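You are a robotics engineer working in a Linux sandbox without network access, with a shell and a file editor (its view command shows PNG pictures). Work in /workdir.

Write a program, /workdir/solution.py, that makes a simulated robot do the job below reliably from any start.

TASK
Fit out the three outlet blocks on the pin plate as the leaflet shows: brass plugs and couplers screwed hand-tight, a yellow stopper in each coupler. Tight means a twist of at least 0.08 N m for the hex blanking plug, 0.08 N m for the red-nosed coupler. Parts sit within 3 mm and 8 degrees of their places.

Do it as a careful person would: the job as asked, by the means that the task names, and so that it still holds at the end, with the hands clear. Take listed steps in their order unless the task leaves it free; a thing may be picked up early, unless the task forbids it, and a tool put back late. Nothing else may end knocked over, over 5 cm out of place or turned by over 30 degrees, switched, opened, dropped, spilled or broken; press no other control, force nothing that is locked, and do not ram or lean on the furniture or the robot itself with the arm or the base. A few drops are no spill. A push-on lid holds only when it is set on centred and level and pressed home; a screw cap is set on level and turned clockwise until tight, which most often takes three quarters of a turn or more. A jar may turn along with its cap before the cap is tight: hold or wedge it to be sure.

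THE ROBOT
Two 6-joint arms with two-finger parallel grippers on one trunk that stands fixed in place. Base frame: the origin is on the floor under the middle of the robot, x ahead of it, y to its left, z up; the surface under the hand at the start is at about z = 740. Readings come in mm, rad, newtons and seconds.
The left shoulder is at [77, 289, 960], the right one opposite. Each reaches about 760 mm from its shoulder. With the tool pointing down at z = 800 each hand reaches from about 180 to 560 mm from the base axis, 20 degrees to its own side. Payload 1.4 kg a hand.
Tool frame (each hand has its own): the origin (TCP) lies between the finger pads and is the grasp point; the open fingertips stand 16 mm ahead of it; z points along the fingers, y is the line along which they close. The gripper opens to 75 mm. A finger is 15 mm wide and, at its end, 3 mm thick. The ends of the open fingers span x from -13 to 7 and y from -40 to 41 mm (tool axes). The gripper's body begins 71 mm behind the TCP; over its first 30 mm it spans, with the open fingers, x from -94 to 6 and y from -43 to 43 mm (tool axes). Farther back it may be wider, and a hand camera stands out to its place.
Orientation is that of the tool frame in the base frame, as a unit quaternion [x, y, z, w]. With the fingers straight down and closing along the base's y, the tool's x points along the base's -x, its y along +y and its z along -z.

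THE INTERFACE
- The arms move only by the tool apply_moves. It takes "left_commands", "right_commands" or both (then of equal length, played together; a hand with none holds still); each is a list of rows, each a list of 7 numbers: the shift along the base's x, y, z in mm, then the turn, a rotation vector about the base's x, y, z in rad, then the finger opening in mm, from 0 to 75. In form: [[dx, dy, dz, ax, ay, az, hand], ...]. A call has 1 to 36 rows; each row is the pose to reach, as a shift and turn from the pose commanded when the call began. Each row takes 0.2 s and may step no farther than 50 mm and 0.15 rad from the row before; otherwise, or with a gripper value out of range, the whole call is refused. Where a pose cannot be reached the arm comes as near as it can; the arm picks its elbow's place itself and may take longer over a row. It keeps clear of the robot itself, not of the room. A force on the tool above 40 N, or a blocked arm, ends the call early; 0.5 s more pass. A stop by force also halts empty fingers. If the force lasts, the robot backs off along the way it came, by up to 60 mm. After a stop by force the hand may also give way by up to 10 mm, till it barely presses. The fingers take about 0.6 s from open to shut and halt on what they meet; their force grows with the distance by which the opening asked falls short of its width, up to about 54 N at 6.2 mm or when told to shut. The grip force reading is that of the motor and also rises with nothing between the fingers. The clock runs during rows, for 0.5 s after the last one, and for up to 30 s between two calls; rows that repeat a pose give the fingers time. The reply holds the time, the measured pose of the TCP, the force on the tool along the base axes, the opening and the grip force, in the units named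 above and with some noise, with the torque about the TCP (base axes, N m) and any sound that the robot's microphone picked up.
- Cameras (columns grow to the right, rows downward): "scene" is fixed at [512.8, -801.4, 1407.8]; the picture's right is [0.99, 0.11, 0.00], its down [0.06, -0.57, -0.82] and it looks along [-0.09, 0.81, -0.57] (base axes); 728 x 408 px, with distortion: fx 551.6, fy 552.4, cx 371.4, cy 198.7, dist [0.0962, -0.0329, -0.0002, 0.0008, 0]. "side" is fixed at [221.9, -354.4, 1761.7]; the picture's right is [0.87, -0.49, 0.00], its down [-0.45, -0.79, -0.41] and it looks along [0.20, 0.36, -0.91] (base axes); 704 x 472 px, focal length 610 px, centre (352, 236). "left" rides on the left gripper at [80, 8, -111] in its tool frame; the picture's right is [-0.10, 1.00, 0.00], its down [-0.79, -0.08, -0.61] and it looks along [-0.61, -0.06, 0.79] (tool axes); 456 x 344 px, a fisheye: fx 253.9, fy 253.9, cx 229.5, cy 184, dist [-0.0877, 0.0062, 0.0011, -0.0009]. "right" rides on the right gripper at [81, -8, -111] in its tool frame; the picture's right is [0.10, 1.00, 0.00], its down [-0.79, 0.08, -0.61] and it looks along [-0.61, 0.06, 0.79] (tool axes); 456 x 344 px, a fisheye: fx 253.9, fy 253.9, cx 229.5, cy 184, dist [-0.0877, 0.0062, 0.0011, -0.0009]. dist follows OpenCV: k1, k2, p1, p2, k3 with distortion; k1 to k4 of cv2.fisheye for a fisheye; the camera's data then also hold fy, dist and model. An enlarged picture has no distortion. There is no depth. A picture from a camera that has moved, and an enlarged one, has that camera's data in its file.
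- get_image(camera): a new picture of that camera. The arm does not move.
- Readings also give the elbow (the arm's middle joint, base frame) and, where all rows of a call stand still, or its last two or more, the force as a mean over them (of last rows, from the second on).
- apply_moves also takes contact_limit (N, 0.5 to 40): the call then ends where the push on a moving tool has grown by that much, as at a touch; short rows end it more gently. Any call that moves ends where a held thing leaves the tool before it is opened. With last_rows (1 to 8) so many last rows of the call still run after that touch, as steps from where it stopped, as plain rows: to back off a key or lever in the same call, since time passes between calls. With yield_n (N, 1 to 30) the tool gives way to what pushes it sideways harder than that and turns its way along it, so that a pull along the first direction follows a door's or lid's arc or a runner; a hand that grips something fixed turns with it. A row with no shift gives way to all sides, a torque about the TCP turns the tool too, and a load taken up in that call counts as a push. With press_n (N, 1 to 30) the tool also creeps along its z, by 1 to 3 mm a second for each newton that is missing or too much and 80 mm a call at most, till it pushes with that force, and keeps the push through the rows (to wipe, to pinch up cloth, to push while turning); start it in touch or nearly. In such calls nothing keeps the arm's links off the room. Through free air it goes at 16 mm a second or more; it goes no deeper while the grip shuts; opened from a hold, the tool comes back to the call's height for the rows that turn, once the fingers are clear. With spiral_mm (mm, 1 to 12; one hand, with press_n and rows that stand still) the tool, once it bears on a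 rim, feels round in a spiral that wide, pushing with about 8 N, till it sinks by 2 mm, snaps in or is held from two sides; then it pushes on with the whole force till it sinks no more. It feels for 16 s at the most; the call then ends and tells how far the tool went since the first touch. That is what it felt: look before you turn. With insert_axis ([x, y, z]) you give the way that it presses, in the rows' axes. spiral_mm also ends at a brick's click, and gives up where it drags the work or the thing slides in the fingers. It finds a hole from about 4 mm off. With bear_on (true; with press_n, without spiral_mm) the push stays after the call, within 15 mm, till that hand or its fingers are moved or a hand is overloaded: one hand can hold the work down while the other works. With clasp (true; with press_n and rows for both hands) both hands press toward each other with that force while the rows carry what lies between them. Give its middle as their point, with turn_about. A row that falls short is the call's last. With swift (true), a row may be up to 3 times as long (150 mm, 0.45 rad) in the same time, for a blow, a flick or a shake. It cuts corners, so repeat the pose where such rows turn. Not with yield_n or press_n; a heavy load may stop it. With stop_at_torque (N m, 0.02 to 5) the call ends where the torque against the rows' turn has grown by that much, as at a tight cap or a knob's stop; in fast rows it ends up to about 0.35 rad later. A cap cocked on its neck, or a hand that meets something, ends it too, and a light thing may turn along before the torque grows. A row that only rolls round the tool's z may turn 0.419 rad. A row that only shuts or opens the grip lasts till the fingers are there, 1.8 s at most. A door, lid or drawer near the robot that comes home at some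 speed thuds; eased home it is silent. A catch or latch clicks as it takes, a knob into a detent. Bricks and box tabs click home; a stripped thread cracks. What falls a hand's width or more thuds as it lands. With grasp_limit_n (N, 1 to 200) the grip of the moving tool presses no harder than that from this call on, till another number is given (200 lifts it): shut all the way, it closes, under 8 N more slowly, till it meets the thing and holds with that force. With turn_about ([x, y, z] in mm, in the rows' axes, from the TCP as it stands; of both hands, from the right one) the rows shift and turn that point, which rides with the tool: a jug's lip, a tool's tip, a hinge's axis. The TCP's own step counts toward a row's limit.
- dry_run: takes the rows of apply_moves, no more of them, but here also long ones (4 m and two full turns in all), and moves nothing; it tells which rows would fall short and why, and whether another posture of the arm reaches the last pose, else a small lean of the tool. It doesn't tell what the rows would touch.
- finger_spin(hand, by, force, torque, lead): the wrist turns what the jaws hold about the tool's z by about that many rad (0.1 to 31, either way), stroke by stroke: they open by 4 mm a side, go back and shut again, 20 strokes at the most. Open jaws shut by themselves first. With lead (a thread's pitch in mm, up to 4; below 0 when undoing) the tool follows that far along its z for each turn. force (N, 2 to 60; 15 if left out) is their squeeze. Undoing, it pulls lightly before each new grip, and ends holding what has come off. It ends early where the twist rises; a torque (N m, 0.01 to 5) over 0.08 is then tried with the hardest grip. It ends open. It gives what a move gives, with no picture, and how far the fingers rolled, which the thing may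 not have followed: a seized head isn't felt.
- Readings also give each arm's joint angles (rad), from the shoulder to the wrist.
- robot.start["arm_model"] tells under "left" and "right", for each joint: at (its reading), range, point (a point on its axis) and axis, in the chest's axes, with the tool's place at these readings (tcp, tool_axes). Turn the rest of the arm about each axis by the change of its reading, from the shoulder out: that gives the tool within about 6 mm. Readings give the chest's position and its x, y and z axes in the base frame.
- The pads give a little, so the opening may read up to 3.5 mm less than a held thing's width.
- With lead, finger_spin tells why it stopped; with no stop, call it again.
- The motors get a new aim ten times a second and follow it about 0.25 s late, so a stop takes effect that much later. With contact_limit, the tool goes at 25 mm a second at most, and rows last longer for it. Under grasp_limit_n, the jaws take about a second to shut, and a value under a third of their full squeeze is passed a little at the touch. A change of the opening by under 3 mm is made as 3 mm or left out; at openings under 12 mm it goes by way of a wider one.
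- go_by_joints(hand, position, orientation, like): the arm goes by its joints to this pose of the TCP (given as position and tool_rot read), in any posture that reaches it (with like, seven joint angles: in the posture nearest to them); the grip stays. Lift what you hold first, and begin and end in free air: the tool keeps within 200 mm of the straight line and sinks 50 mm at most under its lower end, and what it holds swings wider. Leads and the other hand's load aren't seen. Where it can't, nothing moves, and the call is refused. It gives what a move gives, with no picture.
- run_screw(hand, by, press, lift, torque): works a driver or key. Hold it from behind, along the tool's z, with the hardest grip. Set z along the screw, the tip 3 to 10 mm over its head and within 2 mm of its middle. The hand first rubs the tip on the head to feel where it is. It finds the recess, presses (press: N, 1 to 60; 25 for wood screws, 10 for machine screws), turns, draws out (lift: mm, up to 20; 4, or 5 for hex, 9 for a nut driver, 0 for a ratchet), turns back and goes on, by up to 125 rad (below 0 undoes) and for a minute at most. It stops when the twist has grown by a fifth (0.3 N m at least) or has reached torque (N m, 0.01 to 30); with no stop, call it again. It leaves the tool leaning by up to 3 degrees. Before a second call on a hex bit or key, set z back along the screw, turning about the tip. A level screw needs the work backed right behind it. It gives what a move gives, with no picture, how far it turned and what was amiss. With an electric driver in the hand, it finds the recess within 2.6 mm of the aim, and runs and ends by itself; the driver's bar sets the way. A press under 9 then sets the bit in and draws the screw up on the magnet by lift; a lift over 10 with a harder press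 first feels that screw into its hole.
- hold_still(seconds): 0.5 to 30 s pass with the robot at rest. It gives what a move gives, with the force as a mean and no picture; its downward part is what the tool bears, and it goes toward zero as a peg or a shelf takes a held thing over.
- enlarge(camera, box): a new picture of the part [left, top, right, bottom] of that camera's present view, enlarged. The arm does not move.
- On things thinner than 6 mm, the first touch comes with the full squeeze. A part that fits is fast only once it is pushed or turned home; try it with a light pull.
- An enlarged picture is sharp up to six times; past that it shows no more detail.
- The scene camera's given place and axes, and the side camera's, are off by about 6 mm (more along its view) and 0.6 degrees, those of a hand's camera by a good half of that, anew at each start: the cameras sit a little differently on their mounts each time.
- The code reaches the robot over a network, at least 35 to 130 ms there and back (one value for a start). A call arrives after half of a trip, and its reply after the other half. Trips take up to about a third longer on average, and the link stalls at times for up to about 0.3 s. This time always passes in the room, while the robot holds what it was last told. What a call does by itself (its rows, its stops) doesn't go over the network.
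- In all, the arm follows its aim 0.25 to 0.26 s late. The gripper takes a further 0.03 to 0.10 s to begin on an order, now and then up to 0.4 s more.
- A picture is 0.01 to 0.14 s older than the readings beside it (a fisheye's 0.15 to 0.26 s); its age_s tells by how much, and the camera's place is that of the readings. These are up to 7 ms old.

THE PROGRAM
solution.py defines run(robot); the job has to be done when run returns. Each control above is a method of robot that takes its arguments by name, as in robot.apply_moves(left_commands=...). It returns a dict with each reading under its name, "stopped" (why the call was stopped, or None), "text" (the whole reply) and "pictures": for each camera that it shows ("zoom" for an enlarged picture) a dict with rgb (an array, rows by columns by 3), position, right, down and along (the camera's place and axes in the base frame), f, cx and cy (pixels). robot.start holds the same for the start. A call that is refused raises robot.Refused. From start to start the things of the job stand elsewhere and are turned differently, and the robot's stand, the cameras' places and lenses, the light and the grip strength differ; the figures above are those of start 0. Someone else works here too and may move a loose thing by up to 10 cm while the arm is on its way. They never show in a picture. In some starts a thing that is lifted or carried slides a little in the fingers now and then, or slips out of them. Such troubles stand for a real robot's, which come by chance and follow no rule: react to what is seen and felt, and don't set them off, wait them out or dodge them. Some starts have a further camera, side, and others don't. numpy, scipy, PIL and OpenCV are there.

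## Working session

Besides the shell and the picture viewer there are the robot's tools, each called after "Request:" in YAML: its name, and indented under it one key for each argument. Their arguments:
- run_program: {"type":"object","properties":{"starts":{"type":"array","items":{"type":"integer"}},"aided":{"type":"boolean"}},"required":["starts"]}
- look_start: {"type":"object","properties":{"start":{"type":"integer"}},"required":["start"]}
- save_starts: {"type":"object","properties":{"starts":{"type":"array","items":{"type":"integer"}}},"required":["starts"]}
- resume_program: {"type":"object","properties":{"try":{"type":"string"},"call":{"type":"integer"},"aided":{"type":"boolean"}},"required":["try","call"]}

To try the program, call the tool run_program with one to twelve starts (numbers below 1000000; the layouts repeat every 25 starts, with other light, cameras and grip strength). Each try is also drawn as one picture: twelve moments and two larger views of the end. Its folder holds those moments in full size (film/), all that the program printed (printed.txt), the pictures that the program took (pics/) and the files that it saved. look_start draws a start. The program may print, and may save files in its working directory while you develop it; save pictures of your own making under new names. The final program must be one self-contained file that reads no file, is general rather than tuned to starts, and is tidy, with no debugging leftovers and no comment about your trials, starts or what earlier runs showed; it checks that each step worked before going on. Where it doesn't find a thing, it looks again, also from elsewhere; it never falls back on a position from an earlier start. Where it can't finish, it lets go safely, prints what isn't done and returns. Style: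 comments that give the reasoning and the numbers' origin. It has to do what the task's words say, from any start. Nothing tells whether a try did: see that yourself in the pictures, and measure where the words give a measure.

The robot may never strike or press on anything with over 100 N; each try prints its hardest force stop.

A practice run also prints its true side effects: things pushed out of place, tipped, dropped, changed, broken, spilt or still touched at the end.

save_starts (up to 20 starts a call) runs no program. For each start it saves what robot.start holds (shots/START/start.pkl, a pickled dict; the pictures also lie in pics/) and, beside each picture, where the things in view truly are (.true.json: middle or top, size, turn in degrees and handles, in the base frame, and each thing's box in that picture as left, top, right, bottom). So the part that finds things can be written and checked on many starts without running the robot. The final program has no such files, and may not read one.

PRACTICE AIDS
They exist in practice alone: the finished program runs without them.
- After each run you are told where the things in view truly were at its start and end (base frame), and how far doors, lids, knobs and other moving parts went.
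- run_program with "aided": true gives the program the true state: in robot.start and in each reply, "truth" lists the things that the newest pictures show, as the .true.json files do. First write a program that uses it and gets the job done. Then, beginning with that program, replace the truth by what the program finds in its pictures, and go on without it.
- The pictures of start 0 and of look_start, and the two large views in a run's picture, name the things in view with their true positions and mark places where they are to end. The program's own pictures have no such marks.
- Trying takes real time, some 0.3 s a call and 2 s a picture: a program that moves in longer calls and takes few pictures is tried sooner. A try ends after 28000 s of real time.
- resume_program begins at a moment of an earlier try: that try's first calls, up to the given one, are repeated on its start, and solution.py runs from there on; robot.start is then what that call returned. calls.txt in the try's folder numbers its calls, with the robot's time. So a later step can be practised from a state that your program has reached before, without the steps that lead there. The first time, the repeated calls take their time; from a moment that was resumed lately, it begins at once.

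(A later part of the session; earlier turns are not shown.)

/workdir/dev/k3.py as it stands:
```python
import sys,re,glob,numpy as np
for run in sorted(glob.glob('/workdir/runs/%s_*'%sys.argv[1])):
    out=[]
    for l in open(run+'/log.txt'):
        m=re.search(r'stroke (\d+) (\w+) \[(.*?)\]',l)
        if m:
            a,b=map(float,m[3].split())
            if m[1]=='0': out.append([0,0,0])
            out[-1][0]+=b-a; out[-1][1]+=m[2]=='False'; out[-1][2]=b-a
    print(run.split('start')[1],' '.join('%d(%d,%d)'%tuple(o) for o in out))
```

Request:
run_program:
  starts: [80,81,85,90,91,92,93,94,95,96,97,98]
  aided: true

```text
start 80: the program ran to its end; ended at 1977 s after 1048 calls; force stops 0; side effects: none; picture: runs/038_start80/film.png
truly, at the start (base frame, mm): twin-port outlet block middle [518.0, 335.0, 765.0], turned 0.0 degrees; yellow dust stopper middle [355.0, -2.0, 761.0], turned -103.0 degrees; twin-port outlet block middle [518.0, 422.0, 765.0], turned 0.0 degrees; yellow dust stopper middle [404.0, 76.0, 761.0], turned 108.0 degrees; twin-port outlet block middle [315.0, 278.0, 765.0], turned 21.0 degrees; yellow dust stopper middle [360.0, -150.0, 761.0], turned -90.0 degrees; hex blanking plug middle [445.0, -40.0, 763.0], turned -90.0 degrees; red-nosed coupler middle [593.0, 28.0, 762.0], turned 25.0 degrees; hex blanking plug middle [627.0, 69.0, 751.0], turned 33.0 degrees; red-nosed coupler middle [618.0, -102.0, 750.0], turned -151.0 degrees; hex blanking plug middle [626.0, -171.0, 749.0], turned -97.0 degrees; red-nosed coupler middle [311.0, -105.0, 762.0], turned 23.0 degrees; outlet parts board middle [445.0, 135.0, 749.0], turned -90.0 degrees; pin plate middle [487.0, 135.0, 762.0], turned -90.0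 degrees
truly, at the end (base frame, mm): twin-port outlet block middle [485.0, 50.0, 776.0], turned -1.0 degrees; yellow dust stopper middle [515.0, 220.0, 833.0], turned -42.0 degrees; twin-port outlet block middle [483.0, 220.0, 776.0], turned -1.0 degrees; yellow dust stopper middle [515.0, 135.0, 833.0], turned 84.0 degrees; twin-port outlet block middle [484.0, 135.0, 776.0], turned -1.0 degrees; yellow dust stopper middle [517.0, 49.0, 833.0], turned -44.0 degrees; hex blanking plug middle [475.0, 220.0, 792.0], turned 15.0 degrees; red-nosed coupler middle [515.0, 219.0, 807.0], turned -62.0 degrees; hex blanking plug middle [476.0, 135.0, 792.0], turned 134.0 degrees; red-nosed coupler middle [517.0, 50.0, 807.0], turned 82.0 degrees; hex blanking plug middle [477.0, 50.0, 792.0], turned -61.0 degrees; red-nosed coupler middle [516.0, 135.0, 807.0], turned -111.0 degrees
With the plug of the right outlet: the arm stopped: stopped in row 5 (left hand): the held thing left the tool; the commanded pose is now the measured one.

start 81: the program ran to its end; ended at 3777 s after 2424 calls; force stops 0; side effects: none; picture: runs/038_start81/film.png
truly, at the start (base frame, mm): twin-port outlet block middle [518.0, 285.0, 765.0], turned 0.0 degrees; yellow dust stopper middle [343.0, -34.0, 761.0], turned 98.0 degrees; twin-port outlet block middle [518.0, 372.0, 765.0], turned 0.0 degrees; yellow dust stopper middle [384.0, -7.0, 761.0], turned -170.0 degrees; twin-port outlet block middle [392.0, 353.0, 765.0], turned 15.0 degrees; yellow dust stopper middle [360.0, -200.0, 761.0], turned -90.0 degrees; hex blanking plug middle [570.0, -5.0, 763.0], turned 92.0 degrees; red-nosed coupler middle [591.0, -98.0, 762.0], turned 60.0 degrees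; hex blanking plug middle [609.0, -20.0, 751.0], turned 80.0 degrees; red-nosed coupler middle [582.0, 46.0, 762.0], turned -155.0 degrees; hex blanking plug middle [265.0, 48.0, 749.0], turned -84.0 degrees; red-nosed coupler middle [553.0, -241.0, 762.0], turned 89.0 degrees; outlet parts board middle [445.0, 85.0, 749.0], turned -90.0 degrees; pin plate middle [487.0, 85.0, 762.0], turned -90.0 degrees
truly, at the end (base frame, mm): twin-port outlet block middle [518.0, 285.0, 765.0], turned 0.0 degrees; yellow dust stopper middle [514.0, 85.0, 833.0], turned 110.0 degrees; twin-port outlet block middle [483.0, 170.0, 776.0], turned -1.0 degrees; yellow dust stopper middle [514.0, 170.0, 833.0], turned 154.0 degrees; twin-port outlet block middle [483.0, 85.0, 776.0], turned -1.0 degrees; yellow dust stopper middle [360.0, -200.0, 761.0], turned -90.0 degrees; hex blanking plug middle [475.0, 170.0, 792.0], turned -179.0 degrees; red-nosed coupler middle [515.0, 84.0, 807.0], turned -110.0 degrees; hex blanking plug middle [475.0, 85.0, 792.0], turned 60.0 degrees; red-nosed coupler middle [515.0, 170.0, 807.0], turned 152.0 degrees; hex blanking plug middle [265.0, 48.0, 749.0], turned -84.0 degrees; red-nosed coupler middle [553.0, -241.0, 762.0], turned 89.0 degrees
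With the block of the left outlet: the arm stopped: stopped in row 7 (left hand): the held thing left the tool; the commanded pose is now the measured one.
With the block of the right outlet: no block is to be found.
With the block of the right outlet: no block is to be found.
With the block of the right outlet: no block is to be found.
With the block of the right outlet: no block is to be found.
With the block of the right outlet: no block is to be found.
With the block of the right outlet: no block is to be found.
With the block of the right outlet: no block is to be found.
With the block of the right outlet: no block is to be found.
With the block of the right outlet: no block is to be found.
With the block of the right outlet: no block is to be found.
With the block of the right outlet: no block is to be found.
With the block of the right outlet: no block is to be found.
With the plug of the middle outlet: a plug is no longer where it was.
Not done: the block of the right outlet.
Not done: the plug of the right outlet.
Not done: the coupler of the right outlet.
Not done: the stopper of the right outlet.

start 85: the program ran to its end; ended at 1857 s after 933 calls; force stops 0; side effects: none; picture: runs/038_start85/film.png
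truly, at the start (base frame, mm): twin-port outlet block middle [518.0, 335.0, 765.0], turned 0.0 degrees; yellow dust stopper middle [334.0, 2.0, 761.0], turned -55.0 degrees; twin-port outlet block middle [518.0, 422.0, 765.0], turned 0.0 degrees; yellow dust stopper middle [364.0, 42.0, 761.0], turned -130.0 degrees; twin-port outlet block middle [318.0, 295.0, 765.0], turned 116.0 degrees; yellow dust stopper middle [360.0, -150.0, 761.0], turned -90.0 degrees; hex blanking plug middle [613.0, -56.0, 751.0], turned -127.0 degrees; red-nosed coupler middle [630.0, 37.0, 749.0], turned 170.0 degrees; hex blanking plug middle [568.0, -17.0, 763.0], turned 83.0 degrees; red-nosed coupler middle [631.0, 88.0, 749.0], turned -156.0 degrees; hex blanking plug middle [255.0, -142.0, 751.0], turned 167.0 degrees; red-nosed coupler middle [627.0, -140.0, 749.0], turned 46.0 degrees; pin plate middle [487.0, 135.0, 762.0], turned -90.0 degrees; outlet parts board middle [445.0, 135.0, 749.0], turned -90.0 degrees
truly, at the end (base frame, mm): twin-port outlet block middle [483.0, 220.0, 776.0], turned -1.0 degrees; yellow dust stopper middle [515.0, 135.0, 833.0], turned -14.0 degrees; twin-port outlet block middle [484.0, 135.0, 776.0], turned -1.0 degrees; yellow dust stopper middle [515.0, 220.0, 833.0], turned 165.0 degrees; twin-port outlet block middle [483.0, 51.0, 776.0], turned 0.0 degrees; yellow dust stopper middle [514.0, 51.0, 833.0], turned -61.0 degrees; hex blanking plug middle [475.0, 136.0, 792.0], turned -16.0 degrees; red-nosed coupler middle [515.0, 135.0, 807.0], turned -18.0 degrees; hex blanking plug middle [475.0, 221.0, 792.0], turned 176.0 degrees; red-nosed coupler middle [515.0, 220.0, 807.0], turned 75.0 degrees; hex blanking plug middle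 [474.0, 51.0, 792.0], turned 165.0 degrees; red-nosed coupler middle [514.0, 51.0, 807.0], turned 129.0 degrees
With the block of the left outlet: the arm stopped: stopped in row 6 (left hand): the held thing left the tool; the commanded pose is now the measured one.

start 90: the program ran to its end; ended at 1802 s after 873 calls; force stops 0; side effects: none; picture: runs/038_start90/film.png
truly, at the start (base frame, mm): twin-port outlet block middle [468.0, 235.0, 765.0], turned 0.0 degrees; yellow dust stopper middle [271.0, -101.0, 761.0], turned 146.0 degrees; twin-port outlet block middle [468.0, 322.0, 765.0], turned 0.0 degrees; yellow dust stopper middle [310.0, -195.0, 761.0], turned -90.0 degrees; twin-port outlet block middle [306.0, 222.0, 765.0], turned 109.0 degrees; yellow dust stopper middle [310.0, -250.0, 761.0], turned -90.0 degrees; hex blanking plug middle [571.0, -77.0, 751.0], turned 176.0 degrees; red-nosed coupler middle [570.0, -4.0, 750.0], turned 140.0 degrees; hex blanking plug middle [395.0, -195.0, 763.0], turned -90.0 degrees; red-nosed coupler middle [576.0, -219.0, 750.0], turned -116.0 degrees; hex blanking plug middle [462.0, -288.0, 763.0], turned -87.0 degrees; red-nosed coupler middle [553.0, -312.0, 749.0], turned -67.0 degrees; outlet parts board middle [395.0, 35.0, 749.0], turned -90.0 degrees; pin plate middle [437.0, 35.0, 762.0], turned -90.0 degrees
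truly, at the end (base frame, mm): twin-port outlet block middle [434.0, 35.0, 776.0], turned -1.0 degrees; yellow dust stopper middle [465.0, 119.0, 833.0], turned -160.0 degrees; twin-port outlet block middle [433.0, 120.0, 776.0], turned -1.0 degrees; yellow dust stopper middle [465.0, 35.0, 833.0], turned -51.0 degrees; twin-port outlet block middle [434.0, -50.0, 776.0], turned -1.0 degrees; yellow dust stopper middle [465.0, -50.0, 833.0], turned -148.0 degrees; hex blanking plug middle [426.0, -50.0, 792.0], turned -106.0 degrees; red-nosed coupler middle [465.0, 35.0, 807.0], turned 123.0 degrees; hex blanking plug middle [425.0, 120.0, 792.0], turned -17.0 degrees; red-nosed coupler middle [465.0, 120.0, 807.0], turned 151.0 degrees; hex blanking plug middle [425.0, 35.0, 792.0], turned 15.0 degrees; red-nosed coupler middle [466.0, -50.0, 807.0], turned -31.0 degrees
With the plug of the right outlet: a plug is no longer where it was.

start 91: the program ran to its end; ended at 1772 s after 885 calls; force stops 0; side effects: none; picture: runs/038_start91/film.png
truly, at the start (base frame, mm): twin-port outlet block middle [418.0, 185.0, 765.0], turned 0.0 degrees; yellow dust stopper middle [175.0, -199.0, 749.0], turned 101.0 degrees; twin-port outlet block middle [418.0, 272.0, 765.0], turned 0.0 degrees; yellow dust stopper middle [266.0, -82.0, 761.0], turned 31.0 degrees; twin-port outlet block middle [190.0, 152.0, 764.0], turned 104.0 degrees; yellow dust stopper middle [260.0, -300.0, 761.0], turned -90.0 degrees; hex blanking plug middle [512.0, -144.0, 751.0], turned 123.0 degrees; red-nosed coupler middle [525.0, -61.0, 749.0], turned 16.0 degrees; hex blanking plug middle [345.0, -245.0, 763.0], turned -90.0 degrees; red-nosed coupler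 middle [482.0, -273.0, 762.0], turned -19.0 degrees; hex blanking plug middle [181.0, -352.0, 749.0], turned 96.0 degrees; red-nosed coupler middle [430.0, -300.0, 777.0], turned -90.0 degrees; outlet parts board middle [345.0, -15.0, 749.0], turned -90.0 degrees; pin plate middle [387.0, -15.0, 762.0], turned -90.0 degrees; outlet block leaflet middle [672.0, -36.0, 873.0], turned -90.0 degrees
truly, at the end (base frame, mm): twin-port outlet block middle [383.0, 71.0, 776.0], turned -1.0 degrees; yellow dust stopper middle [414.0, -100.0, 833.0], turned -16.0 degrees; twin-port outlet block middle [383.0, -14.0, 776.0], turned -1.0 degrees; yellow dust stopper middle [414.0, 70.0, 833.0], turned 85.0 degrees; twin-port outlet block middle [383.0, -99.0, 776.0], turned -1.0 degrees; yellow dust stopper middle [415.0, -15.0, 833.0], turned -74.0 degrees; hex blanking plug middle [375.0, -14.0, 792.0], turned -166.0 degrees; red-nosed coupler middle [414.0, -100.0, 807.0], turned 93.0 degrees; hex blanking plug middle [374.0, 71.0, 792.0], turned -46.0 degrees; red-nosed coupler middle [415.0, -15.0, 807.0], turned -123.0 degrees; hex blanking plug middle [374.0, -99.0, 792.0], turned -31.0 degrees; red-nosed coupler middle [414.0, 70.0, 807.0], turned -15.0 degrees

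start 92: the program ran to its end; ended at 1945 s after 1002 calls; force stops 0; side effects: none; picture: runs/038_start92/film.png
truly, at the start (base frame, mm): twin-port outlet block middle [468.0, 135.0, 765.0], turned 0.0 degrees; yellow dust stopper middle [212.0, -156.0, 749.0], turned 87.0 degrees; twin-port outlet block middle [468.0, 222.0, 765.0], turned 0.0 degrees; yellow dust stopper middle [317.0, -173.0, 761.0], turned -3.0 degrees; twin-port outlet block middle [254.0, 89.0, 765.0], turned 0.0 degrees; yellow dust stopper middle [310.0, -350.0, 761.0], turned -90.0 degrees; hex blanking plug middle [556.0, -126.0, 751.0], turned 3.0 degrees; red-nosed coupler middle [519.0, -176.0, 762.0], turned -126.0 degrees; hex blanking plug middle [580.0, -248.0, 751.0], turned 70.0 degrees; red-nosed coupler middle [534.0, -259.0, 761.0], turned 145.0 degrees; hex blanking plug middle [271.0, -82.0, 763.0], turned -118.0 degrees; red-nosed coupler middle [204.0, -296.0, 749.0], turned 154.0 degrees; outlet parts board middle [395.0, -65.0, 749.0], turned -90.0 degrees; pin plate middle [437.0, -65.0, 762.0], turned -90.0 degrees; outlet block leaflet middle [710.0, -119.0, 873.0], turned -91.0 degrees
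truly, at the end (base frame, mm): twin-port outlet block middle [433.0, -150.0, 776.0], turned -1.0 degrees; yellow dust stopper middle [464.0, -150.0, 833.0], turned -56.0 degrees; twin-port outlet block middle [432.0, 21.0, 776.0], turned 0.0 degrees; yellow dust stopper middle [464.0, 21.0, 833.0], turned 28.0 degrees; twin-port outlet block middle [433.0, -65.0, 776.0], turned -1.0 degrees; yellow dust stopper middle [464.0, -66.0, 833.0], turned 36.0 degrees; hex blanking plug middle [425.0, -149.0, 792.0], turned 133.0 degrees; red-nosed coupler middle [464.0, -65.0, 807.0], turned 178.0 degrees; hex blanking plug middle [424.0, -65.0, 792.0], turned -167.0 degrees; red-nosed coupler middle [464.0, 21.0, 807.0], turned 85.0 degrees; hex blanking plug middle [424.0, 21.0, 792.0], turned -15.0 degrees; red-nosed coupler middle [465.0, -150.0, 807.0], turned 73.0 degrees
With the block of the left outlet: a block is no longer where it was.

start 93: the program ran to its end; ended at 2138 s after 1069 calls; force stops 0; side effects: none; picture: runs/038_start93/film.png
truly, at the start (base frame, mm): twin-port outlet block middle [518.0, 285.0, 765.0], turned 0.0 degrees; yellow dust stopper middle [338.0, -1.0, 761.0], turned -63.0 degrees; twin-port outlet block middle [518.0, 372.0, 765.0], turned 0.0 degrees; yellow dust stopper middle [257.0, -120.0, 749.0], turned -91.0 degrees; twin-port outlet block middle [302.0, 304.0, 765.0], turned -149.0 degrees; yellow dust stopper middle [360.0, -200.0, 761.0], turned -90.0 degrees; hex blanking plug middle [445.0, -90.0, 763.0], turned -90.0 degrees; red-nosed coupler middle [630.0, 16.0, 750.0], turned -56.0 degrees; hex blanking plug middle [570.0, -122.0, 763.0], turned -76.0 degrees; red-nosed coupler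 middle [573.0, 73.0, 762.0], turned -118.0 degrees; hex blanking plug middle [558.0, -265.0, 749.0], turned -3.0 degrees; red-nosed coupler middle [605.0, -201.0, 758.0], turned 79.0 degrees; outlet parts board middle [445.0, 85.0, 749.0], turned -90.0 degrees; pin plate middle [487.0, 85.0, 762.0], turned -90.0 degrees
truly, at the end (base frame, mm): twin-port outlet block middle [483.0, 85.0, 776.0], turned 0.0 degrees; yellow dust stopper middle [516.0, 169.0, 833.0], turned -15.0 degrees; twin-port outlet block middle [484.0, 170.0, 776.0], turned -1.0 degrees; yellow dust stopper middle [515.0, -1.0, 833.0], turned 33.0 degrees; twin-port outlet block middle [484.0, 0.0, 776.0], turned -1.0 degrees; yellow dust stopper middle [515.0, 85.0, 833.0], turned -46.0 degrees; hex blanking plug middle [476.0, 170.0, 792.0], turned -16.0 degrees; red-nosed coupler middle [516.0, 170.0, 807.0], turned -54.0 degrees; hex blanking plug middle [475.0, 85.0, 792.0], turned -60.0 degrees; red-nosed coupler middle [515.0, -1.0, 807.0], turned 18.0 degrees; hex blanking plug middle [475.0, 0.0, 792.0], turned -180.0 degrees; red-nosed coupler middle [515.0, 85.0, 807.0], turned 108.0 degrees
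With the coupler of the middle outlet: the arm stopped: stopped in row 7 (left hand): the held thing left the tool; the commanded pose is now the measured one.
With the stopper of the left outlet: a stopper is no longer where it was.

start 94: the program ran to its end; ended at 2013 s after 1200 calls; force stops 0; side effects: none; picture: runs/038_start94/film.png
truly, at the start (base frame, mm): twin-port outlet block middle [418.0, 235.0, 765.0], turned 0.0 degrees; yellow dust stopper middle [211.0, -195.0, 761.0], turned 180.0 degrees; twin-port outlet block middle [418.0, 322.0, 765.0], turned 0.0 degrees; yellow dust stopper middle [209.0, -41.0, 761.0], turned -149.0 degrees; twin-port outlet block middle [216.0, 49.0, 765.0], turned -2.0 degrees; yellow dust stopper middle [260.0, -250.0, 761.0], turned -90.0 degrees; hex blanking plug middle [520.0, -32.0, 751.0], turned 52.0 degrees; red-nosed coupler middle [471.0, -76.0, 762.0], turned -62.0 degrees; hex blanking plug middle [525.0, -193.0, 751.0], turned -77.0 degrees; red-nosed coupler middle [476.0, -129.0, 761.0], turned 165.0 degrees; hex blanking plug middle [450.0, -305.0, 751.0], turned 147.0 degrees; red-nosed coupler middle [182.0, -261.0, 757.0], turned -53.0 degrees; outlet parts board middle [345.0, 35.0, 749.0], turned -90.0 degrees; pin plate middle [387.0, 35.0, 762.0], turned -90.0 degrees; outlet block leaflet middle [664.0, -9.0, 873.0], turned -94.0 degrees
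truly, at the end (base frame, mm): twin-port outlet block middle [383.0, 121.0, 776.0], turned -1.0 degrees; yellow dust stopper middle [415.0, 120.0, 833.0], turned -121.0 degrees; twin-port outlet block middle [383.0, 35.0, 776.0], turned -1.0 degrees; yellow dust stopper middle [209.0, -41.0, 761.0], turned -149.0 degrees; twin-port outlet block middle [384.0, -49.0, 776.0], turned 0.0 degrees; yellow dust stopper middle [415.0, 34.0, 833.0], turned -130.0 degrees; hex blanking plug middle [375.0, 121.0, 792.0], turned 104.0 degrees; red-nosed coupler middle [415.0, 35.0, 807.0], turned -120.0 degrees; hex blanking plug middle [375.0, 35.0, 792.0], turned 13.0 degrees; red-nosed coupler middle [415.0, 120.0, 807.0], turned -23.0 degrees; hex blanking plug middle [376.0, -49.0, 792.0], turned -164.0 degrees; red-nosed coupler middle [162.0, -227.0, 749.0], turned 119.0 degrees
With the coupler of the right outlet: a coupler is no longer where it was.
With the coupler of the right outlet: a coupler seems to leave no room for the fingers.
With the coupler of the right outlet: a coupler seems to leave no room for the fingers.
With the coupler of the right outlet: a coupler seems to leave no room for the fingers.
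With the coupler of the right outlet: a coupler seems to leave no room for the fingers.
With the coupler of the right outlet: a coupler seems to leave no room for the fingers.
With the coupler of the right outlet: a coupler seems to leave no room for the fingers.
With the coupler of the right outlet: a coupler seems to leave no room for the fingers.
With the coupler of the right outlet: a coupler seems to leave no room for the fingers.
With the coupler of the right outlet: a coupler seems to leave no room for the fingers.
With the coupler of the right outlet: a coupler seems to leave no room for the fingers.
With the coupler of the right outlet: a coupler seems to leave no room for the fingers.
Not done: the coupler of the right outlet.
Not done: the stopper of the right outlet.

start 95: the program ran to its end; ended at 1872 s after 935 calls; force stops 0; side effects: none; picture: runs/038_start95/film.png
truly, at the start (base frame, mm): twin-port outlet block middle [418.0, 235.0, 765.0], turned 0.0 degrees; yellow dust stopper middle [215.0, -128.0, 761.0], turned 147.0 degrees; twin-port outlet block middle [418.0, 322.0, 765.0], turned 0.0 degrees; yellow dust stopper middle [252.0, -51.0, 761.0], turned -115.0 degrees; twin-port outlet block middle [221.0, 66.0, 765.0], turned -151.0 degrees; yellow dust stopper middle [260.0, -250.0, 761.0], turned -90.0 degrees; hex blanking plug middle [505.0, -133.0, 751.0], turned -116.0 degrees; red-nosed coupler middle [530.0, -222.0, 750.0], turned -161.0 degrees; hex blanking plug middle [529.0, -69.0, 751.0], turned 139.0 degrees; red-nosed coupler middle [521.0, 2.0, 750.0], turned 35.0 degrees; hex blanking plug middle [275.0, -284.0, 763.0], turned 9.0 degrees; red-nosed coupler middle [209.0, -233.0,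 762.0], turned -11.0 degrees; pin plate middle [387.0, 35.0, 762.0], turned -90.0 degrees; outlet parts board middle [345.0, 35.0, 749.0], turned -90.0 degrees; outlet block leaflet middle [685.0, 26.0, 873.0], turned -90.0 degrees
truly, at the end (base frame, mm): twin-port outlet block middle [384.0, 35.0, 776.0], turned -1.0 degrees; yellow dust stopper middle [415.0, 34.0, 833.0], turned 14.0 degrees; twin-port outlet block middle [383.0, 120.0, 776.0], turned -1.0 degrees; yellow dust stopper middle [415.0, 120.0, 833.0], turned -39.0 degrees; twin-port outlet block middle [385.0, -50.0, 776.0], turned 1.0 degrees; yellow dust stopper middle [416.0, -50.0, 833.0], turned -157.0 degrees; hex blanking plug middle [377.0, -50.0, 792.0], turned -28.0 degrees; red-nosed coupler middle [415.0, 119.0, 807.0], turned -61.0 degrees; hex blanking plug middle [375.0, 120.0, 792.0], turned -151.0 degrees; red-nosed coupler middle [417.0, -50.0, 807.0], turned 113.0 degrees; hex blanking plug middle [376.0, 35.0, 792.0], turned -166.0 degrees; red-nosed coupler middle [416.0, 34.0, 807.0], turned -114.0 degrees
With the stopper of the middle outlet: a stopper seems to leave no room for the fingers.

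start 96: the program ran to its end; ended at 1761 s after 901 calls; force stops 0; side effects: none; picture: runs/038_start96/film.png
truly, at the start (base frame, mm): twin-port outlet block middle [468.0, 135.0, 765.0], turned 0.0 degrees; yellow dust stopper middle [272.0, -229.0, 761.0], turned 24.0 degrees; twin-port outlet block middle [468.0, 222.0, 765.0], turned 0.0 degrees; yellow dust stopper middle [226.0, -288.0, 749.0], turned -13.0 degrees; twin-port outlet block middle [283.0, 25.0, 765.0], turned 178.0 degrees; yellow dust stopper middle [310.0, -350.0, 761.0], turned -90.0 degrees; hex blanking plug middle [570.0, -115.0, 751.0], turned -89.0 degrees; red-nosed coupler middle [564.0, -63.0, 755.0], turned -106.0 degrees; hex blanking plug middle [395.0, -295.0, 763.0], turned -90.0 degrees; red-nosed coupler middle [560.0, -154.0, 750.0], turned -5.0 degrees; hex blanking plug middle [264.0, -340.0, 763.0], turned -59.0 degrees; red-nosed coupler middle [498.0, -389.0, 761.0], turned 87.0 degrees; outlet parts board middle [395.0, -65.0, 749.0], turned -90.0 degrees; pin plate middle [437.0, -65.0, 762.0], turned -90.0 degrees; outlet block leaflet middle [717.0, -164.0, 873.0], turned -90.0 degrees
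truly, at the end (base frame, mm): twin-port outlet block middle [433.0, 20.0, 776.0], turned 0.0 degrees; yellow dust stopper middle [464.0, 20.0, 833.0], turned 74.0 degrees; twin-port outlet block middle [433.0, -65.0, 776.0], turned -1.0 degrees; yellow dust stopper middle [465.0, -150.0, 833.0], turned 110.0 degrees; twin-port outlet block middle [434.0, -150.0, 776.0], turned -1.0 degrees; yellow dust stopper middle [465.0, -66.0, 833.0], turned -61.0 degrees; hex blanking plug middle [426.0, -150.0, 792.0], turned -45.0 degrees; red-nosed coupler middle [464.0, 20.0, 807.0], turned 169.0 degrees; hex blanking plug middle [424.0, 20.0, 792.0], turned 15.0 degrees; red-nosed coupler middle [466.0, -150.0, 807.0], turned 106.0 degrees; hex blanking plug middle [425.0, -65.0, 792.0], turned 75.0 degrees; red-nosed coupler middle [465.0, -65.0, 807.0], turned -121.0 degrees

start 97: the program ran to its end; ended at 1979 s after 987 calls; force stops 0; side effects: none; picture: runs/038_start97/film.png
truly, at the start (base frame, mm): twin-port outlet block middle [418.0, 235.0, 765.0], turned 0.0 degrees; yellow dust stopper middle [217.0, -173.0, 761.0], turned -93.0 degrees; twin-port outlet block middle [418.0, 322.0, 765.0], turned 0.0 degrees; yellow dust stopper middle [291.0, -24.0, 761.0], turned -149.0 degrees; twin-port outlet block middle [224.0, 146.0, 765.0], turned -80.0 degrees; yellow dust stopper middle [260.0, -250.0, 761.0], turned -90.0 degrees; hex blanking plug middle [547.0, -111.0, 751.0], turned -42.0 degrees; red-nosed coupler middle [488.0, -35.0, 761.0], turned 156.0 degrees; hex blanking plug middle [517.0, -163.0, 751.0], turned -149.0 degrees; red-nosed coupler middle [470.0, -158.0, 762.0], turned 176.0 degrees; hex blanking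 plug middle [280.0, -287.0, 763.0], turned -9.0 degrees; red-nosed coupler middle [456.0, -323.0, 749.0], turned -89.0 degrees; pin plate middle [387.0, 35.0, 762.0], turned -90.0 degrees; outlet parts board middle [345.0, 35.0, 749.0], turned -90.0 degrees; outlet block leaflet middle [685.0, 37.0, 873.0], turned -88.0 degrees
truly, at the end (base frame, mm): twin-port outlet block middle [383.0, 121.0, 776.0], turned 0.0 degrees; yellow dust stopper middle [416.0, -51.0, 833.0], turned -37.0 degrees; twin-port outlet block middle [383.0, 34.0, 776.0], turned 0.0 degrees; yellow dust stopper middle [414.0, 121.0, 833.0], turned -71.0 degrees; twin-port outlet block middle [384.0, -50.0, 776.0], turned -1.0 degrees; yellow dust stopper middle [415.0, 34.0, 833.0], turned -122.0 degrees; hex blanking plug middle [376.0, -50.0, 792.0], turned 45.0 degrees; red-nosed coupler middle [415.0, 34.0, 807.0], turned -157.0 degrees; hex blanking plug middle [374.0, 121.0, 792.0], turned 47.0 degrees; red-nosed coupler middle [416.0, -50.0, 807.0], turned -158.0 degrees; hex blanking plug middle [375.0, 34.0, 792.0], turned 135.0 degrees; red-nosed coupler middle [414.0, 121.0, 807.0], turned 4.0 degrees

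start 98: the program ran to its end; ended at 83 s after 58 calls; force stops 0; side effects: none; picture: runs/038_start98/film.png
truly, at the start (base frame, mm): twin-port outlet block middle [468.0, 285.0, 765.0], turned 0.0 degrees; yellow dust stopper middle [229.0, -73.0, 749.0], turned 54.0 degrees; twin-port outlet block middle [468.0, 372.0, 765.0], turned 0.0 degrees; yellow dust stopper middle [275.0, 19.0, 761.0], turned 90.0 degrees; twin-port outlet block middle [303.0, 227.0, 765.0], turned -80.0 degrees; yellow dust stopper middle [310.0, -200.0, 761.0], turned -90.0 degrees; hex blanking plug middle [533.0, -177.0, 763.0], turned 61.0 degrees; red-nosed coupler middle [563.0, 65.0, 755.0], turned 56.0 degrees; hex blanking plug middle [561.0, -121.0, 751.0], turned -98.0 degrees; red-nosed coupler middle [539.0, -46.0, 761.0], turned 146.0 degrees; hex blanking plug middle [395.0, -200.0, 763.0], turned -90.0 degrees; red-nosed coupler middle [526.0, 119.0, 761.0], turned 56.0 degrees; pin plate middle [437.0, 85.0, 762.0], turned -90.0 degrees; outlet parts board middle [395.0, 85.0, 749.0], turned -90.0 degrees; outlet block leaflet middle [715.0, 58.0, 873.0], turned -91.0 degrees
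truly, at the end (base frame, mm): twin-port outlet block middle [468.0, 285.0, 765.0], turned 0.0 degrees; yellow dust stopper middle [229.0, -73.0, 749.0], turned 54.0 degrees; twin-port outlet block middle [468.0, 372.0, 765.0], turned 0.0 degrees; yellow dust stopper middle [275.0, 19.0, 761.0], turned 90.0 degrees; twin-port outlet block middle [303.0, 227.0, 765.0], turned -80.0 degrees; yellow dust stopper middle [310.0, -200.0, 761.0], turned -90.0 degrees; hex blanking plug middle [533.0, -177.0, 763.0], turned 61.0 degrees; red-nosed coupler middle [563.0, 65.0, 755.0], turned 56.0 degrees; hex blanking plug middle [561.0, -121.0, 751.0], turned -98.0 degrees; red-nosed coupler middle [539.0, -46.0, 761.0], turned 146.0 degrees; hex blanking plug middle [395.0, -200.0, 763.0], turned -90.0 degrees; red-nosed coupler middle [526.0, 119.0, 761.0], turned 56.0 degrees; pin plate middle [437.0, 85.0, 762.0], turned -90.0 degrees; outlet parts board middle [395.0, 85.0, 749.0], turned -90.0 degrees; outlet block leaflet middle [715.0, 58.0, 873.0], turned -91.0 degrees
crash
```

```bash
cd /workdir && grep -H -e TROUBLE -e 'TRUE NEW' -e CRASH runs/038_*/log.txt | sed 's/runs.038_start//; s/.log.txt//' | cut -c1-140; python3 dev/k3.py 038
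```

```text
80: 841 TRUE NEW PLACE plug [-83.  87. 761.] tilt 90
80: 843 TROUBLE the arm stopped: stopped in row 5 (left hand): the held thing left the tool; the commanded pose is now the measured one
81: 184 TROUBLE the arm stopped: stopped in row 7 (left hand): the held thing left the tool; the commanded pose is now the measured one
81: 658 TROUBLE no block is to be found
81: 860 TROUBLE no block is to be found
81:1068 TROUBLE no block is to be found
81:1279 TROUBLE no block is to be found
81:1485 TROUBLE no block is to be found
81:1661 TROUBLE no block is to be found
81:1838 TROUBLE no block is to be found
81:2025 TROUBLE no block is to be found
81:2205 TROUBLE no block is to be found
81:2390 TROUBLE no block is to be found
81:2578 TROUBLE no block is to be found
81:2760 TROUBLE no block is to be found
81:2967 TROUBLE a plug is no longer where it was
85: 224 TROUBLE the arm stopped: stopped in row 6 (left hand): the held thing left the tool; the commanded pose is now the measured one
90: 626 TRUE NEW PLACE plug [ 185. -173.  751.] tilt 0
90: 629 TROUBLE a plug is no longer where it was
92:  84 TRUE NEW PLACE block [ 30. 169. 765.] tilt 0
92: 102 TROUBLE a block is no longer where it was
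93:1296 TRUE NEW PLACE coupler [-74. 181. 761.] tilt 89
93:1298 TROUBLE the arm stopped: stopped in row 7 (left hand): the held thing left the tool; the commanded pose is now the measured one
93:1861 TROUBLE a stopper is no longer where it was
94:1090 TRUE NEW PLACE coupler [-182. -264.  750.] tilt 88
94:1383 TROUBLE a coupler is no longer where it was
94:1455 TROUBLE a coupler seems to leave no room for the fingers
94:1475 TROUBLE a coupler seems to leave no room for the fingers
94:1493 TROUBLE a coupler seems to leave no room for the fingers
94:1553 TROUBLE a coupler seems to leave no room for the fingers
94:1570 TROUBLE a coupler seems to leave no room for the fingers
94:1605 TROUBLE a coupler seems to leave no room for the fingers
94:1623 TROUBLE a coupler seems to leave no room for the fingers
94:1701 TROUBLE a coupler seems to leave no room for the fingers
94:1722 TROUBLE a coupler seems to leave no room for the fingers
94:1803 TROUBLE a coupler seems to leave no room for the fingers
94:1824 TROUBLE a coupler seems to leave no room for the fingers
95:1697 TROUBLE a stopper seems to leave no room for the fingers
98:  81 CRASH Traceback (most recent call last):
80 1082(2,0) 1085(2,1) 1083(2,1) 1092(2,2) 1091(2,3) 1100(2,1)
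81 1081(2,0) 1086(2,2) 1094(2,10) 1087(2,9)
85 1087(2,2) 1084(2,1) 1084(2,0) 1088(2,9) 1084(2,1) 1087(2,7)
90 1084(2,0) 1082(2,0) 1083(2,0) 1098(2,2) 1094(2,2) 1083(2,0)
91 1084(2,0) 1084(2,0) 1084(2,0) 1093(2,2) 1086(2,1) 1081(2,2)
92 1085(2,1) 1083(2,0) 1084(2,0) 1084(2,2) 1090(2,0) 1091(2,1)
93 1083(2,0) 1085(2,1) 1082(2,1) 1088(2,1) 1087(2,8) 1079(2,1)
94 1084(2,1) 1083(2,0) 1082(2,0) 1091(2,2) 1098(3,4)
95 1084(2,1) 1084(2,0) 1082(2,0) 1091(2,1) 1096(3,1) 1102(2,2)
96 1083(2,1) 1084(2,1) 1082(2,0) 1085(2,2) 1084(2,1) 1080(2,7)
97 1082(2,0) 1084(2,0) 1084(2,1) 1099(2,10) 1088(2,1) 1082(2,5)
98 
```

```bash
cd /workdir && cp -r dev/src dev/src_038; grep -A30 CRASH runs/038_start98/log.txt | tail -16 | cut -c1-200; grep -e 'scan.*block' -e 'have.*block' -e TROUBLE runs/038_start81/log.txt | head -24 | sed -e 's/  */ /g' | cut -c1-170
```

```text
    ~~~~^^
  File "solution.py", line 2031, in <lambda>
    for task in (lambda: action(*arguments), self.recover, self.recover, self.recover):
                         ~~~~~~^^^^^^^^^^^^
  File "solution.py", line 2005, in advance
    thing = self.choose(plan)
  File "solution.py", line 1973, in choose
    wanted = plan(kind).strays or [thing for thing in loose if not thing.may_stay] or scene.loose(kind)
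             ~~~~^^^^^^
  File "solution.py", line 1959, in plan
    return Plan(self.foreseen(slot), self.arms, slot)
  File "solution.py", line 1392, in __init__
    taking = {arm: rate(arm, self.relief, self.kind, self.rests[:, None] @ self.spins, self.grips)[0].min(1) for arm in arms}
                                                     ~~~~~~~~~~~~~~~~~~~~^~~~~~~~~~~~
ValueError: matmul: Input operand 1 has a mismatch in its core dimension 0, with gufunc signature (n?,k),(k,m?)->(n?,m?) (size 4 is different from 1)

 61 scan 0.82 block at [ 74.3 287. 764.3] tilt 2 dir -0 | true block off [ 1.3 0. -0.7] yaw 0 tilt 0
 61 scan 0.33 block at [ 73.1 200. 765.8] tilt 2 dir -0 | true block off [0.1 0. 0.8] yaw 0 tilt 0
 61 scan 0.31 plug at [-62.8 264. 762.5] tilt 177 dir 14 | true block off [-9.8 -4. -2.5] yaw 15 tilt 0
 61 scan 0.39 plug at [-22.8 274.4 763.1] tilt 177 dir 40 | true block off [30.2 6.4 -1.9] yaw 15 tilt 0
 61 scan 0.23 plug at [ 35.2 199.7 760.2] tilt 87 dir 1 | true block off [-37.8 -0.3 -4.8] yaw 0 tilt 0
 61 scan 0.13 plug at [-12.4 126.4 772. ] tilt 90 dir -180 | true block off [-85.4 -73.6 7. ] yaw 0 tilt 0
 61 scan 0.25 stopper at [ -2.9 125.5 772. ] tilt 90 dir 180 | true block off [-75.9 -74.5 7. ] yaw 0 tilt 0
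 72 scan 0.83 block at [-54.2 268.1 762.9] tilt 1 dir 15 | true block off [-1.2 0.1 -2.1] yaw 15 tilt 0
 72 scan 0.17 plug at [109. 200.9 761.6] tilt 178 dir 41 | true block off [36. 0.9 -3.4] yaw 0 tilt 0
 72 scan 0.33 plug at [ 67.7 200.6 762.4] tilt 177 dir 3 | true block off [-5.3 0.6 -2.6] yaw 0 tilt 0
 72 scan 0.29 stopper at [ -3.4 77.3 772.4] tilt 90 dir -180 | true block off [ -76.4 -122.7 7.4] yaw 0 tilt 0
 135 scan 0.18 stopper at [ -4.9 115.5 772.9] tilt 91 dir -180 | true block off [-77.9 -84.5 7.9] yaw 0 tilt 0
 135 scan 0.13 plug at [229.5 127.4 750.8] tilt 85 dir 109 | true block off [156.5 -72.6 -14.2] yaw 0 tilt 0
 150 have 0.82 block at [ 74.3 287. 764.3] tilt 2 dir -0 | true block off [ 1.3 0. -0.7] yaw 0 tilt 0
 150 have 0.23 plug at [ 35.2 199.7 760.2] tilt 87 dir 1 | true block off [-37.8 -0.3 -4.8] yaw 0 tilt 0
 150 have 0.83 block at [-54.2 268.1 762.9] tilt 1 dir 15 | true block off [-1.2 0.1 -2.1] yaw 15 tilt 0
 150 have 0.33 plug at [ 67.7 200.6 762.4] tilt 177 dir 3 | true block off [-5.3 0.6 -2.6] yaw 0 tilt 0
 184 TROUBLE the arm stopped: stopped in row 7 (left hand): the held thing left the tool; the commanded pose is now the measured one
 227 scan 0.15 plug at [109.6 202.9 761.5] tilt 180 dir -8 | true block off [36.6 2.9 -3.5] yaw 0 tilt 0
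 233 scan 0.13 stopper at [ -6.6 96.3 774. ] tilt 93 dir 4 | true block off [ -79.6 -103.7 9. ] yaw 0 tilt 0
 467 scan 0.13 stopper at [ -2.1 122. 774.1] tilt 88 dir -180 | true block off [-40.1 37. -1.9] yaw 0 tilt 0
 485 scan 0.14 plug at [108.1 203.1 762.8] tilt 179 dir 15 | true block off [35.1 3.1 -2.2] yaw 0 tilt 0
 485 scan 0.14 plug at [108.2 203.1 762.7] tilt 179 dir 15 | true block off [35.2 3.1 -2.3] yaw 0 tilt 0
 601 scan 0.14 plug at [118.7 181.2 760.9] tilt 88 dir -58 | true block off [ 45.7 -18.8 -4.1] yaw 0 tilt 0
```

```bash
cd /workdir && cat dev/src/37_finding.py
```

```text
# ---------------------------------------------------------------- finding things

COARSE, FINE = 1.5, 3.0  # pixels per mm at which things are sought and judged
TINT_WEIGHTS = np.array([0.10, 0.10, 0.15, 0.15, 0.15])


def template(patch, kind, T):
    """What a thing at T should show in a patch: for each point its cue (see `cues`), its pixel and its weight."""
    seen_from = inv(patch.eye) @ T
    eye = inv(seen_from)[:3, 3]
    pixels, normals = across(patch, moved_edges(seen_from, kind.outline(eye)))
    ways = np.round(heading(normals) * WAYS / np.pi).astype(int) % WAYS
    points, tints = kind.marks(eye)
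    marks = patch.pixels(apply(seen_from, points))
    edge_weights, mark_weights = patch.sees(pixels), patch.sees(marks)
    edge_weights = edge_weights / max(edge_weights.sum(), 0.6 * len(pixels))
    mark_weights = mark_weights * (TINT_WEIGHTS / np.maximum(np.bincount(tints, mark_weights, 5), 5))[tints]
    return np.r_[ways, WAYS + tints], np.r_[pixels, marks], np.r_[edge_weights, mark_weights].astype(np.float32)


def cues(patch, slack):
    """Maps of edges and tints. A tint that is missing counts against a thing."""
    tints = [cv2.GaussianBlur(cv2.dilate(tint, None, iterations=slack), (0, 0), 0.7) for tint in patch.tints()]
    return np.concatenate([patch.streaks(slack), 2 * np.array(tints) - 1 - (np.arange(5) <= BRASS)[:, None, None]], dtype=np.float32)


def slide(picture, kind, guesses, reach):
    """Slides the template of each guessed pose over the picture by up to `reach` mm. Gives (score, pose), best first."""
    centres = np.array([apply(T, kind.centre) for T in guesses])
    patch = picture.facing(centres.mean(0), distance(centres, centres.mean(0)).max() + kind.size + reach + 4, COARSE)
    steps = int(reach * COARSE)
    windows = np.lib.stride_tricks.sliding_window_view(cues(patch, 1), (2 * steps + 1,) * 2, (1, 2))
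    results = []
    for T, centre in zip(guesses, centres):
        cue, pixels, weights = template(patch, kind, T)
        u, v = np.clip(np.round(pixels).astype(int) - steps, 0, windows.shape[1] - 1).T
        scores = np.tensordot(weights, windows[cue, v, u], 1)
        shift = np.array(np.unravel_index(scores.argmax(), scores.shape)[::-1]) - steps
        results.append((scores.max(), shifted(T, patch.eye[:3, :2] @ shift / patch.scale(centre))))
    return sorted(results, key=lambda result: -result[0])


def likeness(picture, kind, T):
    """How well a thing at T explains the picture."""
    patch = picture.facing(apply(T, kind.centre), kind.size + 3, FINE)
    cue, pixels, weights = template(patch, kind, T)
    u, v = np.clip(np.round(pixels).astype(int), 0, patch.size - 1).T
    return float(weights @ cues(patch, 1)[cue, v, u])


def refine(picture, kind, T, shifts, turns):
    """Fits the edges of a thing near T. It may shift by about these vectors and turn by these about its centre."""
    shifts, turns = np.array(shifts) @ T[:3, :3], np.array(turns) @ T[:3, :3]
    freedom = np.r_[np.c_[shifts, 0 * shifts], np.c_[np.cross(kind.centre, turns), turns]].T
    patch = picture.facing(apply(T, kind.centre), kind.size + 8, 4)
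    return Fit([patch], kind.outline, T, freedom, (6, 4, 3, 3)).pose


def track(picture, kind, T, reach, turns):
    """The best template within `reach` mm of T and about three times these turns from it."""
    for share in (2, 1):
        vectors = share * lattice(*[(0, -1, 1)] * len(turns)) @ np.array(turns)
        T = slide(picture, kind, [turned(T, vector, apply(T, kind.centre)) for vector in vectors], reach)[0][1]
        reach = 3
    return T


def settle(kind, T, sight):
    """Moves a thing along the line of sight, which is where a picture leaves it in doubt, till it rests on the bench."""
    slides = np.arange(-24, 24, 0.4)
    points = apply(T, kind.hull) + slides[:, None, None] * sight
    gaps = (points[..., 2] - ground(points, 3.5)).min(1)
    return shifted(T, slides[(gaps ** 2 + (slides / 4) ** 2).argmin()] * sight)


def downhill(kind, T):
    """The way down a step of the bench that a long thing at T may lean over, else zero."""
    ways = ring(round_about(16))
    heights = ground(apply(T, kind.centre) + 0.8 * kind.size * ways)
    return unit((heights.mean() - heights) @ ways) * (np.ptp(heights) > 4 and kind.size > max(20, kind.length * abs(T[2, 2])))


def suspicion(picture, kind, T):
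    """The likeness that is asked on top of a thing at T: the stripe looks like a stopper, a hole in the rack like a plug
    on its head, and a small part seldom leans."""
    anchor = apply(T, kind.anchor)
    return (0.1 * (kind is STOPPER and within(picture.at_height(picture.project(anchor), PLATE_TOP), STRIPE, -2))
            + 0.13 * (kind is PLUG and T[2, 2] < -0.7 and by_hole(anchor, 4))
            + 0.05 * (kind.size < 20 and 0.1 < abs(T[2, 2]) < 0.99))


def follow_up(picture, kind, T, reach):
    """The likeness and the pose of a thing that rests on the bench within `reach` mm of T, and turned much like it."""
    sight = unit(apply(T, kind.centre) - picture.eye[:3, 3])
    leaning = bool(0.1 < abs(T[2, 2]) < 0.99)  # then at any angle; else it is level
    tilt = 0.06 if leaning else 0.025
    T = track(picture, kind, T, reach, [1.2 / kind.size * Z] + leaning * [0.05 * unit(np.cross(Z, T[:3, 2]))])
    T = settle(kind, refine(picture, kind, T, [X, Y, Z, 8 * sight], [tilt * X, tilt * Y, 0.1 * Z]), sight)
    T = refine(picture, kind, T, [X, Y, Z], [tilt * X / 2, tilt * Y / 2, 0.05 * Z])
    return likeness(picture, kind, T) - suspicion(picture, kind, T), T


def follow_in(picture, kind, T):
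    """The likeness and the pose of a thing that stands on the upright through T, a little higher or lower."""
    sight = unit(apply(T, kind.centre) - picture.eye[:3, 3])
    found = refine(picture, kind, track(picture, kind, T, 6, [1.2 / kind.size * Z]), [X, Y, Z], [0.02 * X, 0.02 * Y, 0.1 * Z])
    off = apply(found, kind.centre) - apply(T, kind.centre)
    return likeness(picture, kind, found), shifted(found, -sight * (off[:2] @ sight[:2]) / (sight[:2] @ sight[:2]))


def likely_poses(picture, kind, pixel):
    """The poses in which a thing can rest with its anchor showing at a pixel."""
    point = picture.at_height(pixel, BOARD_TOP + 10)

    def resting(R, level=ground(point)):
        return placed(R, kind.anchor, picture.at_height(pixel, level - ((kind.hull - kind.anchor) @ R[2]).min()))

    for R in kind.postures(12 * round(kind.size / 8)):
        yield resting(R)
        down = downhill(kind, resting(R))
        if down.any():  # it may lean over the step, or jut out over it
            yield from (resting(rot(np.cross(Z, down) * tilt) @ R) for tilt in (15 * DEG, 29 * DEG))
            level = ground(apply(resting(R, BOARD_TOP), kind.centre), -4)
            if level > ground(point):
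                yield resting(R, level)
    if kind.size < 20 and by_hole(point, 6):
        for tilt, way in lattice([30, 60, 120, 150], round_about(16)):  # a small part may have tumbled into the hole
            yield resting(rot(way * Z) @ rot(tilt * DEG * Y), BOARD_TOP + 1)


def identify(picture, kind, pixel):
    """The likeness and the pose of the best thing of this kind whose anchor shows near a pixel."""
    tried, results = [], []
    for score, T in (ranking := slide(picture, kind, list(likely_poses(picture, kind, pixel)), 11)):
        posture = np.r_[T[:3, :3].ravel(), apply(T, kind.centre)[2] / 25]
        if len(tried) < 6 and score > ranking[0][0] - 0.15 and all(distance(posture, other) > 0.3 for other in tried):
            tried.append(posture)
            results.append(follow_up(picture, kind, T, 4))
    return max(results, key=lambda result: result[0])


def peaks(strength, least):
    """The pixels of a map's summits, the highest first."""
    v, u = np.nonzero((strength == cv2.dilate(strength, np.ones((15, 15)))) & (strength > least))
    return np.c_[u, v][np.argsort(-strength[v, u])]


def recognise(picture, kind, point, known):
    """The likeness and the pose of the best thing of this kind that has some part near a point, besides `known` ones."""
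    pixel = picture.project(point)
    if kind is not PLUG:  # whose brass is the colour of wood
        patch = picture.facing(point, kind.size + 12, FINE)
        for thing in known:
            if thing.kind is kind and distance(thing.centre, point) < 200:
                patch.hide(apply(inv(patch.eye) @ thing.pose, grown(kind, 3)))
        tinted = cv2.GaussianBlur(patch.tints()[kind.tint] * patch.clear, (0, 0), 4 * FINE)
        if tinted.max() < 0.04:
            return -1, pose(p=point)
        pixel = picture.project(patch.at_height(peaks(tinted, 0)[0], point[2]))
    return identify(picture, kind, pixel)
```

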